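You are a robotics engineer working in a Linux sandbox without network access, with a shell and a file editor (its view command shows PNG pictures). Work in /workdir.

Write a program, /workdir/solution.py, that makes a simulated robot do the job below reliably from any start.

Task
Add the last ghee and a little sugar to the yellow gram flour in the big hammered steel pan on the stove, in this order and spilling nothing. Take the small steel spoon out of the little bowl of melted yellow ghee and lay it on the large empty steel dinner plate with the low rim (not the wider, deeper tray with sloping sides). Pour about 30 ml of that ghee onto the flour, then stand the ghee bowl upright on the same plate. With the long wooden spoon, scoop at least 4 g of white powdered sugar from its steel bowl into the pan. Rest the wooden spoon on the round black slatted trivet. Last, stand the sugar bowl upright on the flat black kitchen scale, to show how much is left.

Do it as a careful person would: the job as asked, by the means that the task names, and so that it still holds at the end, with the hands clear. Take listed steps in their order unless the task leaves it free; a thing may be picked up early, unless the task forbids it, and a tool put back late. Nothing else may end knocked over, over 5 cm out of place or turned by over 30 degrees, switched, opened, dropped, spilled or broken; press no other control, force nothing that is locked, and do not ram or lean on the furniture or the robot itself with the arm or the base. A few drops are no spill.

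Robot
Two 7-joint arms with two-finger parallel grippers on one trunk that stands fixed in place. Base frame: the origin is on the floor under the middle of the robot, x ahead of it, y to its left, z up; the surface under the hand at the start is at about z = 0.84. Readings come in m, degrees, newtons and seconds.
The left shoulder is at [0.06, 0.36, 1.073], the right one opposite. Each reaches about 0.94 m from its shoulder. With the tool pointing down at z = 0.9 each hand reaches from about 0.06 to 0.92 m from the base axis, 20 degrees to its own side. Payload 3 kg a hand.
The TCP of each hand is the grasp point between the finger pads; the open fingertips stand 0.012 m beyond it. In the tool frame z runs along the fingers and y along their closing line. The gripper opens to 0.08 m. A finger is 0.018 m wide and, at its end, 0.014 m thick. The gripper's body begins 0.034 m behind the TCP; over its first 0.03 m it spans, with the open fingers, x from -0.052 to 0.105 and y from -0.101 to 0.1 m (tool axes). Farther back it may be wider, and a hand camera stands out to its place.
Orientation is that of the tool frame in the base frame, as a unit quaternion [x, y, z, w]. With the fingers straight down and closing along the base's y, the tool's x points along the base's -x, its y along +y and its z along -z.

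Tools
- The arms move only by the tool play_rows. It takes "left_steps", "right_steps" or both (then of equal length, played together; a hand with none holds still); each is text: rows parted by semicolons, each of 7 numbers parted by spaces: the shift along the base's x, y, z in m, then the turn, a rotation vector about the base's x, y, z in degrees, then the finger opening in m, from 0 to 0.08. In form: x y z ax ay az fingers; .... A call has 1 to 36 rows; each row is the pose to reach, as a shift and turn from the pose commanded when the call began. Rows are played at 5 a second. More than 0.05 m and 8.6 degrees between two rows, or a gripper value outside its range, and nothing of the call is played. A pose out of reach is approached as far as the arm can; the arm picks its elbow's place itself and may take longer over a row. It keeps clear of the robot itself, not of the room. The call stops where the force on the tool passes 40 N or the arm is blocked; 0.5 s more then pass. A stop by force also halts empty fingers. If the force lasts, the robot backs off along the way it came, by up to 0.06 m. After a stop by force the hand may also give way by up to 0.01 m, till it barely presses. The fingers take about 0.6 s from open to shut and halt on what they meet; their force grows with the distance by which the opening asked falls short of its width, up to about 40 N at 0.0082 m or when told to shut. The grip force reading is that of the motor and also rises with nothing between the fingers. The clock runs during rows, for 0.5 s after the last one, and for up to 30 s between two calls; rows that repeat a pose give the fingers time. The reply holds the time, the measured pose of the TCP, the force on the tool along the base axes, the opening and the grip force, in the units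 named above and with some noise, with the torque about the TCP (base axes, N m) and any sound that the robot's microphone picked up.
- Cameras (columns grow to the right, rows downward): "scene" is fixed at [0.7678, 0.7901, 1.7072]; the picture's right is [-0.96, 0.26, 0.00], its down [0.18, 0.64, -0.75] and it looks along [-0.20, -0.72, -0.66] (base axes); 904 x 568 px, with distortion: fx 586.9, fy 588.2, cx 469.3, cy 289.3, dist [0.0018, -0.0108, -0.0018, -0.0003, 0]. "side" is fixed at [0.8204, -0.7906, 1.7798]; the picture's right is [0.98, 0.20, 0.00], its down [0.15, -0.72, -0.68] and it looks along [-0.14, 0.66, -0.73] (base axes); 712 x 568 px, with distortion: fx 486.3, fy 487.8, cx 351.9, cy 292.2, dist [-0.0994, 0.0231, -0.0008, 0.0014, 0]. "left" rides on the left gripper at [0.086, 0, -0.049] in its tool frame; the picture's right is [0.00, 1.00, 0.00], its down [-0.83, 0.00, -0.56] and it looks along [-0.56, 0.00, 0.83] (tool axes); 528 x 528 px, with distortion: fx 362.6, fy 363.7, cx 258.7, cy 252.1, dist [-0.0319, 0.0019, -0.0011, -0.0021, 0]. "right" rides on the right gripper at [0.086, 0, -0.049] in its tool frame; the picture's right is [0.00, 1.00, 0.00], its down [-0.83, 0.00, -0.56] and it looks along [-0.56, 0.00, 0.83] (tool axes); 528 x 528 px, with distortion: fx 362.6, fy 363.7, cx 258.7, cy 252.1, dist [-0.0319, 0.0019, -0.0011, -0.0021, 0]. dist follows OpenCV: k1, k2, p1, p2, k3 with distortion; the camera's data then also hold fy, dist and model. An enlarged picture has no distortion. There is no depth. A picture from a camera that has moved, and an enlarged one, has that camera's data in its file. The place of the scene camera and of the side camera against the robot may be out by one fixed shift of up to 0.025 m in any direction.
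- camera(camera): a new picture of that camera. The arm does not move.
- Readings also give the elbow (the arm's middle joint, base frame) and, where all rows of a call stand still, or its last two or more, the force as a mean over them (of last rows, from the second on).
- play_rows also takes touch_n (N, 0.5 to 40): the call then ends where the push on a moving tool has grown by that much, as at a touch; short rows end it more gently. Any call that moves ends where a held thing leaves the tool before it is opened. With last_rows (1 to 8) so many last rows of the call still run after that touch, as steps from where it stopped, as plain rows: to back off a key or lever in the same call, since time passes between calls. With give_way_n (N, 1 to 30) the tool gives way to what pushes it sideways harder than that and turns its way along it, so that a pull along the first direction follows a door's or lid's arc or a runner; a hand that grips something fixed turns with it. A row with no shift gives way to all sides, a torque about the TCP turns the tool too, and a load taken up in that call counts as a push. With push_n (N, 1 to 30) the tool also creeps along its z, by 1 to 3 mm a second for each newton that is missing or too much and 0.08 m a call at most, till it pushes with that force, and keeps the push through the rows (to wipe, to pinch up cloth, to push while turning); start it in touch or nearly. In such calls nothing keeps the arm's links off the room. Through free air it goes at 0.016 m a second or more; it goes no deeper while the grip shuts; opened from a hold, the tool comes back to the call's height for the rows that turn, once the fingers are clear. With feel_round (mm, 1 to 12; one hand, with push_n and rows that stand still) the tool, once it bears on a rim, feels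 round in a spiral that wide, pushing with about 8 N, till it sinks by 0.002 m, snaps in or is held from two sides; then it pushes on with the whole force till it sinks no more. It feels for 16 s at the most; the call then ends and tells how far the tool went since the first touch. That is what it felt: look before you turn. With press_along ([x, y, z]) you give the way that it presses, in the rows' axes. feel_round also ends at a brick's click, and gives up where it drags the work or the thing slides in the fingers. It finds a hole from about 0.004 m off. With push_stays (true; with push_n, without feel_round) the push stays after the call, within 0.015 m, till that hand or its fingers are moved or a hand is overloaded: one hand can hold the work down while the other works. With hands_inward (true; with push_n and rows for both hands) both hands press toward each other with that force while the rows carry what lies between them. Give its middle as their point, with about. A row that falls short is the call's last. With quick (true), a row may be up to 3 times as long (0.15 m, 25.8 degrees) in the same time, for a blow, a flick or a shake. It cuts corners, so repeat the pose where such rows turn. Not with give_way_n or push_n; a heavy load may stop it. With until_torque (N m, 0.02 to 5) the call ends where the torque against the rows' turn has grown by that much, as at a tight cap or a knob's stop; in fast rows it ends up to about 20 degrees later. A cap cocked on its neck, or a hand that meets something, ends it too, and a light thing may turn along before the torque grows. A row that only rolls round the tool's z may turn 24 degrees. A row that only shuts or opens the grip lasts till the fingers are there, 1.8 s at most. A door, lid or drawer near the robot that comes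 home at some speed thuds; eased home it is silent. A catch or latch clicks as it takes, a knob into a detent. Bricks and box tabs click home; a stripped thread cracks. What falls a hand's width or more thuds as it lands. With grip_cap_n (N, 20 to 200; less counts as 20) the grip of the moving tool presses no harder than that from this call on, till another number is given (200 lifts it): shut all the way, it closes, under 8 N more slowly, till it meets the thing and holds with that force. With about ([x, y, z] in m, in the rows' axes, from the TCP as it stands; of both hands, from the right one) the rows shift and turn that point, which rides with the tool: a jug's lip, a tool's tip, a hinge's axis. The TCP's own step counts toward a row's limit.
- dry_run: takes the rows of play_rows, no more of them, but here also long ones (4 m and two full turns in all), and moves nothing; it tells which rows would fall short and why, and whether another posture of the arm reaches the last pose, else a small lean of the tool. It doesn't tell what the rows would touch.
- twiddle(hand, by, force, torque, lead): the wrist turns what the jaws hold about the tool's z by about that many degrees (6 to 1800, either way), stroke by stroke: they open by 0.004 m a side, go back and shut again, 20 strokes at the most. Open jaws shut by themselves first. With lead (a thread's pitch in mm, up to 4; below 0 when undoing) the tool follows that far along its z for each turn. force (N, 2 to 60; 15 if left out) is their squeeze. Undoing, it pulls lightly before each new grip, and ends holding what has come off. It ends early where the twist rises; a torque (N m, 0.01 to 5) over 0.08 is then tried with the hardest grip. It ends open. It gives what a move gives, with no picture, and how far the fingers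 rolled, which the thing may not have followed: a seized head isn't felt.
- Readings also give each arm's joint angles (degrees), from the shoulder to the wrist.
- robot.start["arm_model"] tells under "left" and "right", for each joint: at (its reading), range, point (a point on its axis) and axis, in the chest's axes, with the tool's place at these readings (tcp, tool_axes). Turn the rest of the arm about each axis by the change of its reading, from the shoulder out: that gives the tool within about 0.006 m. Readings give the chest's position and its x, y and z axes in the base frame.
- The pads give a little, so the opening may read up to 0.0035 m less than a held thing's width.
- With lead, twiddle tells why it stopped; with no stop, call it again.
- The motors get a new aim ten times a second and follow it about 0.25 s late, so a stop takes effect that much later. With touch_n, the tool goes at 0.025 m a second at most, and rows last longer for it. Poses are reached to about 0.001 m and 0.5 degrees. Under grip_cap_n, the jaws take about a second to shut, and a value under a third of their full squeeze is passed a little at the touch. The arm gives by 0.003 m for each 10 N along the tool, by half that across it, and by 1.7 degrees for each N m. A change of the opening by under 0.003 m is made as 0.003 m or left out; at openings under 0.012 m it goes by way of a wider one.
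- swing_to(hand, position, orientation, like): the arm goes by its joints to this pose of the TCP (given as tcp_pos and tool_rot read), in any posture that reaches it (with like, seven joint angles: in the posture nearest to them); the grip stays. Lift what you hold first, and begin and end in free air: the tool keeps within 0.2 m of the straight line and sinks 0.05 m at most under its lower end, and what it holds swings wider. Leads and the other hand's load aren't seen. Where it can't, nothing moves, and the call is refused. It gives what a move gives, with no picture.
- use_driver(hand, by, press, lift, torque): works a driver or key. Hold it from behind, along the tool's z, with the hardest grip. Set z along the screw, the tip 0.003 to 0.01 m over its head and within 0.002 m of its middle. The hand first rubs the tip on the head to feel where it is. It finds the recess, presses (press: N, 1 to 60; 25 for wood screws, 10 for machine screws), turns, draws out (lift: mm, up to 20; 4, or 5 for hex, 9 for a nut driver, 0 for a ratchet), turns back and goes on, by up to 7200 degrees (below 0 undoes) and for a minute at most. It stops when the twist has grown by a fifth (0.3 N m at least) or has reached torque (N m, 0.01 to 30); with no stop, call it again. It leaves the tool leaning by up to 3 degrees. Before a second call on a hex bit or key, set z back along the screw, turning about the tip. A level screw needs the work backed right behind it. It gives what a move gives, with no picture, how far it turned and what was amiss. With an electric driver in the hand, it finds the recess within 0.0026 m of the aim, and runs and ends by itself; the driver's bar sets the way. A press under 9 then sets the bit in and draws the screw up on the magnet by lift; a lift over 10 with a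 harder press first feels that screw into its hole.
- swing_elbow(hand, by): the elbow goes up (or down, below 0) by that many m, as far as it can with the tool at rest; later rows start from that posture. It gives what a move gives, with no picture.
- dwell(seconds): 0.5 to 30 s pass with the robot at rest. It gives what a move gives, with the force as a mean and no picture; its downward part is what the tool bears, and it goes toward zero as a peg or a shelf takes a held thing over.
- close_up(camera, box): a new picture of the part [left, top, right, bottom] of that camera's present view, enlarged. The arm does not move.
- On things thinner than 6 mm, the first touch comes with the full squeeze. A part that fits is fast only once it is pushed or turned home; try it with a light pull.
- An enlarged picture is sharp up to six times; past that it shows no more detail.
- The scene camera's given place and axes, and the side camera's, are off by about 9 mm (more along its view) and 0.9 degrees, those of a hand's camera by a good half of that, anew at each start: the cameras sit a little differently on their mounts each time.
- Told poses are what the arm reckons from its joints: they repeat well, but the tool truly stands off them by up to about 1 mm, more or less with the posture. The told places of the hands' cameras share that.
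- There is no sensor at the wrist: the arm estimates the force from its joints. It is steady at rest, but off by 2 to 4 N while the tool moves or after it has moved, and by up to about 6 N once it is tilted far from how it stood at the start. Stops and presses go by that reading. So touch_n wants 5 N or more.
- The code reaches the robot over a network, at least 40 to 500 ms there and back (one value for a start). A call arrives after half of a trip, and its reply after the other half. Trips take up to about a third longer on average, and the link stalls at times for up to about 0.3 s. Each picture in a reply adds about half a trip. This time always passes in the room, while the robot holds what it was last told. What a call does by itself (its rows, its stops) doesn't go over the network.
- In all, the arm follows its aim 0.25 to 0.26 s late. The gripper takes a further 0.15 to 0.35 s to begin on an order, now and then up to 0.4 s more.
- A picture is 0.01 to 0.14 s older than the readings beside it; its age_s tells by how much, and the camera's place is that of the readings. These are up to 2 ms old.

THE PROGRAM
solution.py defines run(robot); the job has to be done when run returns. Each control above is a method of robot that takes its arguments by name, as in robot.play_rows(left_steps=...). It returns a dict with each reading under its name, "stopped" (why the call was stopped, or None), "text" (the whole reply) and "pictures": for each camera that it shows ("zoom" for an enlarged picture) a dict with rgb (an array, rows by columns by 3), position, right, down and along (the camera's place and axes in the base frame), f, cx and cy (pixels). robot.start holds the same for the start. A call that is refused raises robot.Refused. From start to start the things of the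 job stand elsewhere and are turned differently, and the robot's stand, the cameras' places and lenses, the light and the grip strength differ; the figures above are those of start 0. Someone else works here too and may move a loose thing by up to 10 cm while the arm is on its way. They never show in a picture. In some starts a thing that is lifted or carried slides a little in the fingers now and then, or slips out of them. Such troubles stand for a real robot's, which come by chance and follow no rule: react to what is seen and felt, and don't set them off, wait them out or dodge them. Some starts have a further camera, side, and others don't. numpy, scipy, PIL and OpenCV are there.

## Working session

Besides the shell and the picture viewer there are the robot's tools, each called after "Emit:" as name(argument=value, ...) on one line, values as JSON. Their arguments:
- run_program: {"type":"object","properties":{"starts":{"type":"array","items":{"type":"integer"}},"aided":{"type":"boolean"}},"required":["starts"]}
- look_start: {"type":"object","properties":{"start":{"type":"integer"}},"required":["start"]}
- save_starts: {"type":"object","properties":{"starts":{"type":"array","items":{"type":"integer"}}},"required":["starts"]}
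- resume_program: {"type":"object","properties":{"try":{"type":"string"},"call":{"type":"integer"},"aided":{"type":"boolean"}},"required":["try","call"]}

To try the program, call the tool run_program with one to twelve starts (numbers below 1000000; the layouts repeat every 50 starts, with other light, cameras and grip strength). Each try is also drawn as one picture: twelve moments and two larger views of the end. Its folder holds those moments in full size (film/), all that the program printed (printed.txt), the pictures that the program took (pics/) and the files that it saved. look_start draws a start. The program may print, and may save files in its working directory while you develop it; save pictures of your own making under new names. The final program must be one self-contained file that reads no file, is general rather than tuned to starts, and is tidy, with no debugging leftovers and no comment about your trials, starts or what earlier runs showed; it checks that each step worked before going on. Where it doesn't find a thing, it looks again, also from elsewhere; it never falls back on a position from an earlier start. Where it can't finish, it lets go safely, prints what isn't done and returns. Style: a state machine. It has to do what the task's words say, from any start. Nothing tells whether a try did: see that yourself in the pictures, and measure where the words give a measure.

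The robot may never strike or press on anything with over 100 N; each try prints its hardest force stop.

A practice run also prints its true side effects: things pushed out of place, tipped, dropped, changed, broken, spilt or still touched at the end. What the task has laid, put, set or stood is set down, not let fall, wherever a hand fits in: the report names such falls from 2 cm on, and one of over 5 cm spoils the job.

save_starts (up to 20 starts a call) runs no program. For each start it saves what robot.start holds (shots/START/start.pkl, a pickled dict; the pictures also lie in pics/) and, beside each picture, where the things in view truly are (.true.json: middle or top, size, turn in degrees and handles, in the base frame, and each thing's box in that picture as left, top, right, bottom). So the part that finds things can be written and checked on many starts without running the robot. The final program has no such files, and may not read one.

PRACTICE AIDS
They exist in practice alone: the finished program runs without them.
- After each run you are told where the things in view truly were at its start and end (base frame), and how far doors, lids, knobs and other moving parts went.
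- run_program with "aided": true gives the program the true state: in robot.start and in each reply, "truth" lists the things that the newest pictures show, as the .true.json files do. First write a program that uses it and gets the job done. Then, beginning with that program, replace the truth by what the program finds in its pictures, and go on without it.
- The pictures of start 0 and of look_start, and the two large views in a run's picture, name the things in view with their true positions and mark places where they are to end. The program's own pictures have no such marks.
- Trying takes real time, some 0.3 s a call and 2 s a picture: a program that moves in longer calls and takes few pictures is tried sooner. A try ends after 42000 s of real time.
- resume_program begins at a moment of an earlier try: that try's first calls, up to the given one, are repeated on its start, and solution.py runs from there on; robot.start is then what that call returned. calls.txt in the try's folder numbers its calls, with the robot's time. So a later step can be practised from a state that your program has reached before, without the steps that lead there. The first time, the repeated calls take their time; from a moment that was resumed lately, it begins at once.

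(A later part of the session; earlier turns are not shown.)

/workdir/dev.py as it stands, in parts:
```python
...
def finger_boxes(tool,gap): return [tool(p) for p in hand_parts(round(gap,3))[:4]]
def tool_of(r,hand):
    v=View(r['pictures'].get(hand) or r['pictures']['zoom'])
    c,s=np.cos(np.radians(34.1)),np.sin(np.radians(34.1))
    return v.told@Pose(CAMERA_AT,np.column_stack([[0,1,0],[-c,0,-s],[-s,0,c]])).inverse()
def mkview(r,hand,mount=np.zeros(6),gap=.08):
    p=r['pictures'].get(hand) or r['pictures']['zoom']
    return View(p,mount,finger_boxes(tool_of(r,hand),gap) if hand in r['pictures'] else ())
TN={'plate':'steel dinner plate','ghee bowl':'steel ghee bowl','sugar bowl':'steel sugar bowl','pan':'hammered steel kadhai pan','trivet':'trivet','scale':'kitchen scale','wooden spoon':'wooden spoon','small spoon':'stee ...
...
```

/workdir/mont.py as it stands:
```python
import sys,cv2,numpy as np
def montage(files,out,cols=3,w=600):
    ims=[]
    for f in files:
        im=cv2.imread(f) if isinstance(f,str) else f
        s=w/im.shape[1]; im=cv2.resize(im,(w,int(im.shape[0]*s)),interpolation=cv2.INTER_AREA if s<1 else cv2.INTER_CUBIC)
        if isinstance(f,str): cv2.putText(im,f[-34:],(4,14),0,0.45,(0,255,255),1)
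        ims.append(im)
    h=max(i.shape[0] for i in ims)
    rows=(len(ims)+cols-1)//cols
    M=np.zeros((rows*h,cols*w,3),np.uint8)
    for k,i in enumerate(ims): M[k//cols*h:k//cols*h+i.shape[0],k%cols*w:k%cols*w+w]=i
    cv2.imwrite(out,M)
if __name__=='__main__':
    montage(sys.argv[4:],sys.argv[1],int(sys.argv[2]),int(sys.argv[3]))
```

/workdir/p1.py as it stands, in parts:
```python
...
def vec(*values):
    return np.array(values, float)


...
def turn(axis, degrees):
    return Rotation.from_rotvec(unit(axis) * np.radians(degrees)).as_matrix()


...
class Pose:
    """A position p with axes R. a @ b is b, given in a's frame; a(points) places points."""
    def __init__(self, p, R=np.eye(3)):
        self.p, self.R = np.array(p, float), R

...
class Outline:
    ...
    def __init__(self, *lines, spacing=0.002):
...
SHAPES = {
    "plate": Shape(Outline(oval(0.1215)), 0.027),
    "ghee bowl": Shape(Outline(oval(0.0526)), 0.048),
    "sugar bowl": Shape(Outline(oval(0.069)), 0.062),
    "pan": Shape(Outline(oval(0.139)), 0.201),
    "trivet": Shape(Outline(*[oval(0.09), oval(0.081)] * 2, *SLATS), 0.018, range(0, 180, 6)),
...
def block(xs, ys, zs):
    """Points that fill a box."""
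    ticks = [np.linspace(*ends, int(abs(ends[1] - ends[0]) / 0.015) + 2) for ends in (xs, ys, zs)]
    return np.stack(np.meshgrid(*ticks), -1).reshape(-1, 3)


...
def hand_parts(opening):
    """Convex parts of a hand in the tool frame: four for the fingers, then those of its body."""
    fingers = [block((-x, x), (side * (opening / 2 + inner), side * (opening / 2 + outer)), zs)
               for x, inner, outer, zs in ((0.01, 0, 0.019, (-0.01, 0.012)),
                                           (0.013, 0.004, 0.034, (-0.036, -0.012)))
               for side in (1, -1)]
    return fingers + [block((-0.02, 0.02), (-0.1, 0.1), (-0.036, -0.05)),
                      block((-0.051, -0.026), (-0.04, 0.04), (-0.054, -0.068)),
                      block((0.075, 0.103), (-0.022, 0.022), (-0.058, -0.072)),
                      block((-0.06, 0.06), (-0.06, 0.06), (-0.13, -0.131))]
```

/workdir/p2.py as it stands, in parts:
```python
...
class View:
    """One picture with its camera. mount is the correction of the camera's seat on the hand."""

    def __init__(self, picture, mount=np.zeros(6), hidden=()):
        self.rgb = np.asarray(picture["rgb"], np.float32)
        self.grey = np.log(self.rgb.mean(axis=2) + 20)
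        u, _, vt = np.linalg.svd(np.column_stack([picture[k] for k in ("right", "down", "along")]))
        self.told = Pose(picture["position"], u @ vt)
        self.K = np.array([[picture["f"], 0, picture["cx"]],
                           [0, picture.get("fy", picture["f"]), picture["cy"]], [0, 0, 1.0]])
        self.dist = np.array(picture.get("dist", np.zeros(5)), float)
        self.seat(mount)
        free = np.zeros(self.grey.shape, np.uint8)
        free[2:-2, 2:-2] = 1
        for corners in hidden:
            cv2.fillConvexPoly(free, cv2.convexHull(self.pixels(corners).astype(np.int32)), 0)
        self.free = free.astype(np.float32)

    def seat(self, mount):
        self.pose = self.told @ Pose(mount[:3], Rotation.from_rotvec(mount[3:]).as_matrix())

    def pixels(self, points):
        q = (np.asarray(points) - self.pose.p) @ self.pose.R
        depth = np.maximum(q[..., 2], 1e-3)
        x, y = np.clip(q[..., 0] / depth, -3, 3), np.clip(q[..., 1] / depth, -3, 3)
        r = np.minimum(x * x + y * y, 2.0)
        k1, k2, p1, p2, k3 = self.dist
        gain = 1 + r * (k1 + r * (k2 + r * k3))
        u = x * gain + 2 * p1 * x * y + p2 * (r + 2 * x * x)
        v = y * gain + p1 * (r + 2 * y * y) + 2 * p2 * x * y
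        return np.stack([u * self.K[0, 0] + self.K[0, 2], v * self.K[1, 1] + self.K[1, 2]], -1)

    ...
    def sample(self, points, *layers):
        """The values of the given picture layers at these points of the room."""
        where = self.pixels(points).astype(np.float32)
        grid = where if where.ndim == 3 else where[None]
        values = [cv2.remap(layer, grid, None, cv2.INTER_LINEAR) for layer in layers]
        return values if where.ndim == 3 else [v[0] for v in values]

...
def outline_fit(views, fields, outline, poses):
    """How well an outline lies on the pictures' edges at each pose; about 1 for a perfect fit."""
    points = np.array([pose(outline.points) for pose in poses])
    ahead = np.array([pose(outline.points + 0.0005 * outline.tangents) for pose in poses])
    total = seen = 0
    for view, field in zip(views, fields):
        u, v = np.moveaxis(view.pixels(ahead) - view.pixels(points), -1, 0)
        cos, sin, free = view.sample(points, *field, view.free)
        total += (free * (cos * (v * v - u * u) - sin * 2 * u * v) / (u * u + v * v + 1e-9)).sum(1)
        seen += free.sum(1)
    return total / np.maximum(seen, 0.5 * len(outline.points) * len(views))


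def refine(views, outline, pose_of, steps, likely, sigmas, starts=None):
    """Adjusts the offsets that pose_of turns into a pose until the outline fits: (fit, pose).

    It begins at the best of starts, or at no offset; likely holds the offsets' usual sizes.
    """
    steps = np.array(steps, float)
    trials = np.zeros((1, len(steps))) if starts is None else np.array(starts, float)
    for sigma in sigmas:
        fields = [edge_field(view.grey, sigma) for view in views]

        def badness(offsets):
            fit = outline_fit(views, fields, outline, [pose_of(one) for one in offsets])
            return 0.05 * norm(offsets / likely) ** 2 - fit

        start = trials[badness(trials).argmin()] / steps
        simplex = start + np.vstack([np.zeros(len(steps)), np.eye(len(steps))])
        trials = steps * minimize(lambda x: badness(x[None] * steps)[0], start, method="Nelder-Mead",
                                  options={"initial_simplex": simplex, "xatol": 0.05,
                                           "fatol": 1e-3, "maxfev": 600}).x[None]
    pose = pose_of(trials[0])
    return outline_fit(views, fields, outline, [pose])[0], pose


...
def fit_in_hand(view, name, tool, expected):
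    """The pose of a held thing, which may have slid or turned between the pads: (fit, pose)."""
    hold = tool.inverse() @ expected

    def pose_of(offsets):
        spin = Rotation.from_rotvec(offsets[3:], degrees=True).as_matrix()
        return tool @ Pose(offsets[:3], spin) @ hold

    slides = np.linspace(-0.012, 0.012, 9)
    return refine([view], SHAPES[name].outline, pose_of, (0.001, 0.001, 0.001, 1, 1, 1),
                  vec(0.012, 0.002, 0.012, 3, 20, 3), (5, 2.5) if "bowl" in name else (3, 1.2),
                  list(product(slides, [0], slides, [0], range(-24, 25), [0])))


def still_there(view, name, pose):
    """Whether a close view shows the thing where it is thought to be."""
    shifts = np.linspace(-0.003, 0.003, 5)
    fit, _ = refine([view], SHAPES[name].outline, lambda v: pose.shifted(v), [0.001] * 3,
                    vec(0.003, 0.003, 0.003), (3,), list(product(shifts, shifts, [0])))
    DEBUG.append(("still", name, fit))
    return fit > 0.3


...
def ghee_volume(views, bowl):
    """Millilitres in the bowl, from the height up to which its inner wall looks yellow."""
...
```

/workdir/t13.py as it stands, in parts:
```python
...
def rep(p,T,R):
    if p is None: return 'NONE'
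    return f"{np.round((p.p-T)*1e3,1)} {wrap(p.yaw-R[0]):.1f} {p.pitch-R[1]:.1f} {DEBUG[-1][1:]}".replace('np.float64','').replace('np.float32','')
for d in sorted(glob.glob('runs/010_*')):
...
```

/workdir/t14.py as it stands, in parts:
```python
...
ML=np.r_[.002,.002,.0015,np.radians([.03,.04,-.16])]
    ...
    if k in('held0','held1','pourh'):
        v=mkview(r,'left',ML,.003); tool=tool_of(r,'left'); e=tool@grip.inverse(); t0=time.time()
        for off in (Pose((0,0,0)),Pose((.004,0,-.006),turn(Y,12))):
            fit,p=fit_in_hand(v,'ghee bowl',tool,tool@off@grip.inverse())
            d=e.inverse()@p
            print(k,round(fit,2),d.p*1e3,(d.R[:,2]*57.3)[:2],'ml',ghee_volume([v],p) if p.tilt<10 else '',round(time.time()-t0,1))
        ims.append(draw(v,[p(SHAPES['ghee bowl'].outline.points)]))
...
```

View /workdir/tmp/m.jpg

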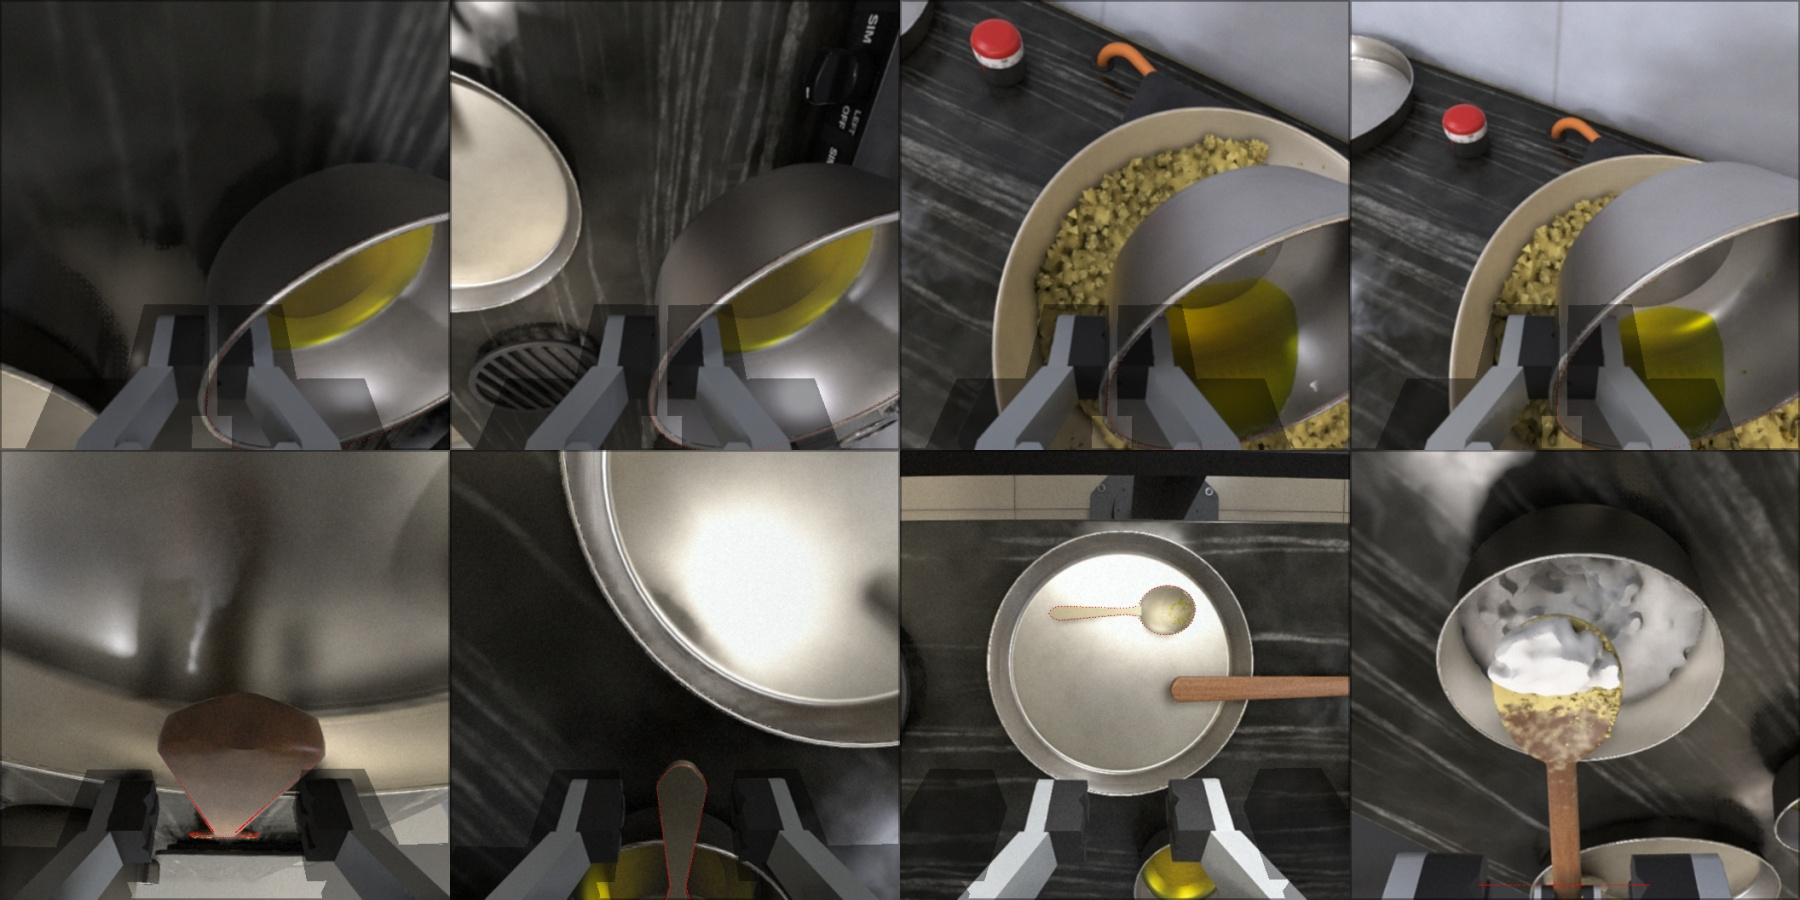

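```bash
cd /workdir; python3 - <<'E'
s=open('p2.py').read()
s=s.replace('''    def __init__(self, picture, mount=np.zeros(6), hidden=()):''','''    def __init__(self, picture, mount):''')
s=s.replace('''        self.seat(mount)
        free = np.zeros(self.grey.shape, np.uint8)
        free[2:-2, 2:-2] = 1
        for corners in hidden:
            cv2.fillConvexPoly(free, cv2.convexHull(self.pixels(corners).astype(np.int32)), 0)
        self.free = free.astype(np.float32)
''','''        self.free = np.zeros_like(self.grey)
        self.free[2:-2, 2:-2] = 1
        self.seat(mount)
''')
s=s.replace('''    def pixels(self, points):''','''    def hide(self, parts):
        """Leaves out what these convex sets of points cover."""
        for points in parts:
            cv2.fillConvexPoly(self.free, cv2.convexHull(self.pixels(points).astype(np.int32)), 0)
        return self

    def pixels(self, points):''')
s=s.replace('''    total = seen = 0
    for view, field in zip(views, fields):
        u, v = np.moveaxis(view.pixels(ahead) - view.pixels(points), -1, 0)
        cos, sin, free = view.sample(points, *field, view.free)
        total += (free * (cos * (v * v - u * u) - sin * 2 * u * v) / (u * u + v * v + 1e-9)).sum(1)
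        seen += free.sum(1)
    return total / np.maximum(seen, 0.5 * len(outline.points) * len(views))
''','''    total = seen = whole = 0
    for view, field in zip(views, fields):
        u, v = np.moveaxis(view.pixels(ahead) - view.pixels(points), -1, 0)
        length = np.hypot(u, v) + 1e-6
        cos, sin, free = view.sample(points, *field, view.free)
        total += (free * (cos * (v * v - u * u) - sin * 2 * u * v) / length).sum(1)
        seen += (free * length).sum(1)
        whole += np.minimum(length, 3).sum(1)
    return total / np.maximum(seen, 0.45 * whole)
''')
a=s.index('    slides = np.linspace(-0.012'); b=s.index('def still_there')
s=s[:a]+'''    slides, bowl = np.linspace(-0.012, 0.012, 13), "bowl" in name
    return refine([view], SHAPES[name].outline, pose_of, (0.001, 0.001, 0.001, 1, 1, 1),
                  vec(0.0005 if bowl else 0.012, 0.001, 0.012, 2, 20, 1.5),
                  (5, 3) if bowl else (3, 1.2),
                  list(product([0] if bowl else slides, [0], slides, [0], range(-24, 25), [0])))


'''+s[b:]
open('p2.py','w').write(s)
s=open('p1.py').read()
a=s.index('    fingers = [block'); b=s.index('    return fingers +')
s=s[:a]+'''    fingers = []
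    for side in (1, -1):
        pad, root = (side * (opening / 2 + vec(*ys)) for ys in ((0, 0.019), (0.011, 0.034)))
        fingers += [block((-0.01, 0.01), pad, (-0.01, 0.012)),
                    np.vstack([block((-0.012, 0.012), pad, (-0.009, -0.01)),
                               block((-0.014, 0.014), root, (-0.032, -0.036))])]
'''+s[b:]
open('p1.py','w').write(s)
s=open('dev.py').read()
s=s.replace("View(r['pictures'].get(hand) or r['pictures']['zoom'])","View(r['pictures'].get(hand) or r['pictures']['zoom'],np.zeros(6))").replace("return View(p,mount,finger_boxes(tool_of(r,hand),gap) if hand in r['pictures'] else ())","return View(p,mount).hide(finger_boxes(tool_of(r,hand),gap) if hand in r['pictures'] and gap else ())")
open('dev.py','w').write(s)
s=open('t14.py').read()
s=s.replace("ML,.003); tool","ML,0); tool").replace("ghee_volume([v],p) if","ghee_volume([mkview(r,'left',ML,.003)],p) if")
open('t14.py','w').write(s)
E
python3 t14.py 2>&1 | sed 's/np.float64//g; s/np.float32//g'
```

```text
held0 1.47 [-0.2222  1.1236  1.327 ] [1.198 1.4  ] ml 53.97171755634882 0.1
held0 1.36 [4.4633 1.6358 3.7342] [-0.609   1.4383] ml 51.886973007047786 0.3
held1 1.36 [-0.0862  1.4954  4.1976] [4.0932 2.3849] ml 41.01997155011935 0.1
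held1 1.28 [4.8658 2.0053 3.7999] [-0.9911  0.7157] ml 48.3766281658171 0.3
pourh 1.21 [-0.6221  1.0236  1.3889] [-0.0812  1.6119] ml  0.1
pourh 0.86 [ 3.8908 -1.0514 -4.4871] [-9.7538  0.7765] ml  0.2
pourh 0.87 [-0.0141 -1.8388 -7.7347] [-8.7129  0.0186] ml  0.1
pourh 0.85 [ 4.1004 -0.782  -4.5346] [-9.2693  0.7385] ml  0.2
lv ('ghee bowl', (1.27)) 54.7; lv2 ('ghee bowl', (1.35), (0.2)) 52.5; lv ('ghee bowl', (1.3)) 31.0; lv2 ('ghee bowl', (1.09)) 32.8; lv ('ghee bowl', (1.32)) 18.0; lv2 ('ghee bowl', (1.09)) 19.6; lv ('ghee bowl', (1.21)) 13.5; lv2 ('ghee bowl', (1.1)) 15.5; lv ('ghee bowl', (1.26)) 9.0; lv2 ('ghee bowl', (1.09)) 11.0; lv ('ghee bowl', (1.3)) 4.3; lv2 ('ghee bowl', (1.1)) 4.3; lv ('ghee bowl',) None; lv2 ('ghee bowl',) None; 
('still', 'wooden spoon', (0.9251803071387189)) ('still', 'wooden spoon', (0.44819606304279574)) ('still', 'wooden spoon', (0.8579841598941783)) ('still', 'wooden spoon', (0.9230818588652457)) 
('still', 'small spoon', (1.5615848293486574)) ('still', 'small spoon', (0.4092481182186491)) ('still', 'small spoon', (0.02411655699107842)) ('still', 'small spoon', (0.0)) 
('small spoon', (1.57), (1.38), (0.79), (0.58)) [ 0.3751 -0.1199  0.8512] 91.65842292341148 0.1533647404954257
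0.48 [10.0718  0.151  11.0292] -8.608212665834474 0.14560743138113336 tip [0.5918 0.212  0.9347] 0.013377926421404682
0.89 [0.3979 3.5848 1.8089] 4.6574646217085505 1.6647764711445134 tip [0.5763 0.2058 0.8498] 0.009852216748768473
0.4 [ 6.219   0.6548 33.065 ] -13.955198896634004 0.2324832478678311 tip [0.637  0.267  0.9248] 0.3924466338259442
0.44 [-6.334   2.6432 36.1938] -18.141275921331165 1.2931782734656405 tip [0.6109 0.2436 0.9894] 0.6239737274220033
0.53 [-1.3424  1.0064 17.2238] -15.548941913354133 0.2277253202853667 tip [0.6079 0.2328 0.982 ] 0.6518883415435139
```

```bash
cd /workdir; python3 - <<'E'
s=open('p2.py').read()
a=s.index('    total = seen = whole = 0'); b=s.index('def refine(')
s=s[:a]+'''    total = seen = 0
    for view, field in zip(views, fields):
        u, v = np.moveaxis(view.pixels(ahead) - view.pixels(points), -1, 0)
        cos, sin, free = view.sample(points, *field, view.free)
        total += (free * (cos * (v * v - u * u) - sin * 2 * u * v) / (u * u + v * v + 1e-9)).sum(1)
        seen += free.sum(1)
    return total / np.maximum(seen, 0.5 * len(outline.points) * len(views))


'''+s[b:]
open('p2.py','w').write(s)
s=open('t14.py').read()
s=s.replace("Pose((.004,0,-.006),turn(Y,12))","Pose((0,0,-.006),turn(Y,12))")
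open('t14.py','w').write(s)
E
python3 t14.py 2>&1 | sed 's/np.float64//g; s/np.float32//g' | head -8
```

```text
held0 1.39 [-0.3056  1.1616  1.2787] [1.206 1.36 ] ml 54.434031080137984 0.1
held0 1.38 [1.1559 1.3552 2.0769] [0.6596 1.3192] ml 53.1165227230999 0.2
held1 1.24 [-0.1624  1.4182  1.0524] [ 0.9472 -0.0223] ml 51.83219751934749 0.1
held1 1.25 [1.197  1.6804 1.8235] [0.2963 0.2459] ml 50.36334654255232 0.3
pourh 0.98 [-0.6316  0.9935  1.288 ] [-0.0301  1.4263] ml  0.1
pourh 0.95 [0.7766 1.4965 2.04  ] [-0.4858  1.3116] ml  0.2
pourh 1.02 [-0.5776  1.3307  1.1408] [0.5382 1.2305] ml  0.1
pourh 0.99 [0.8286 1.5964 1.9533] [0.0635 1.4196] ml  0.2
```

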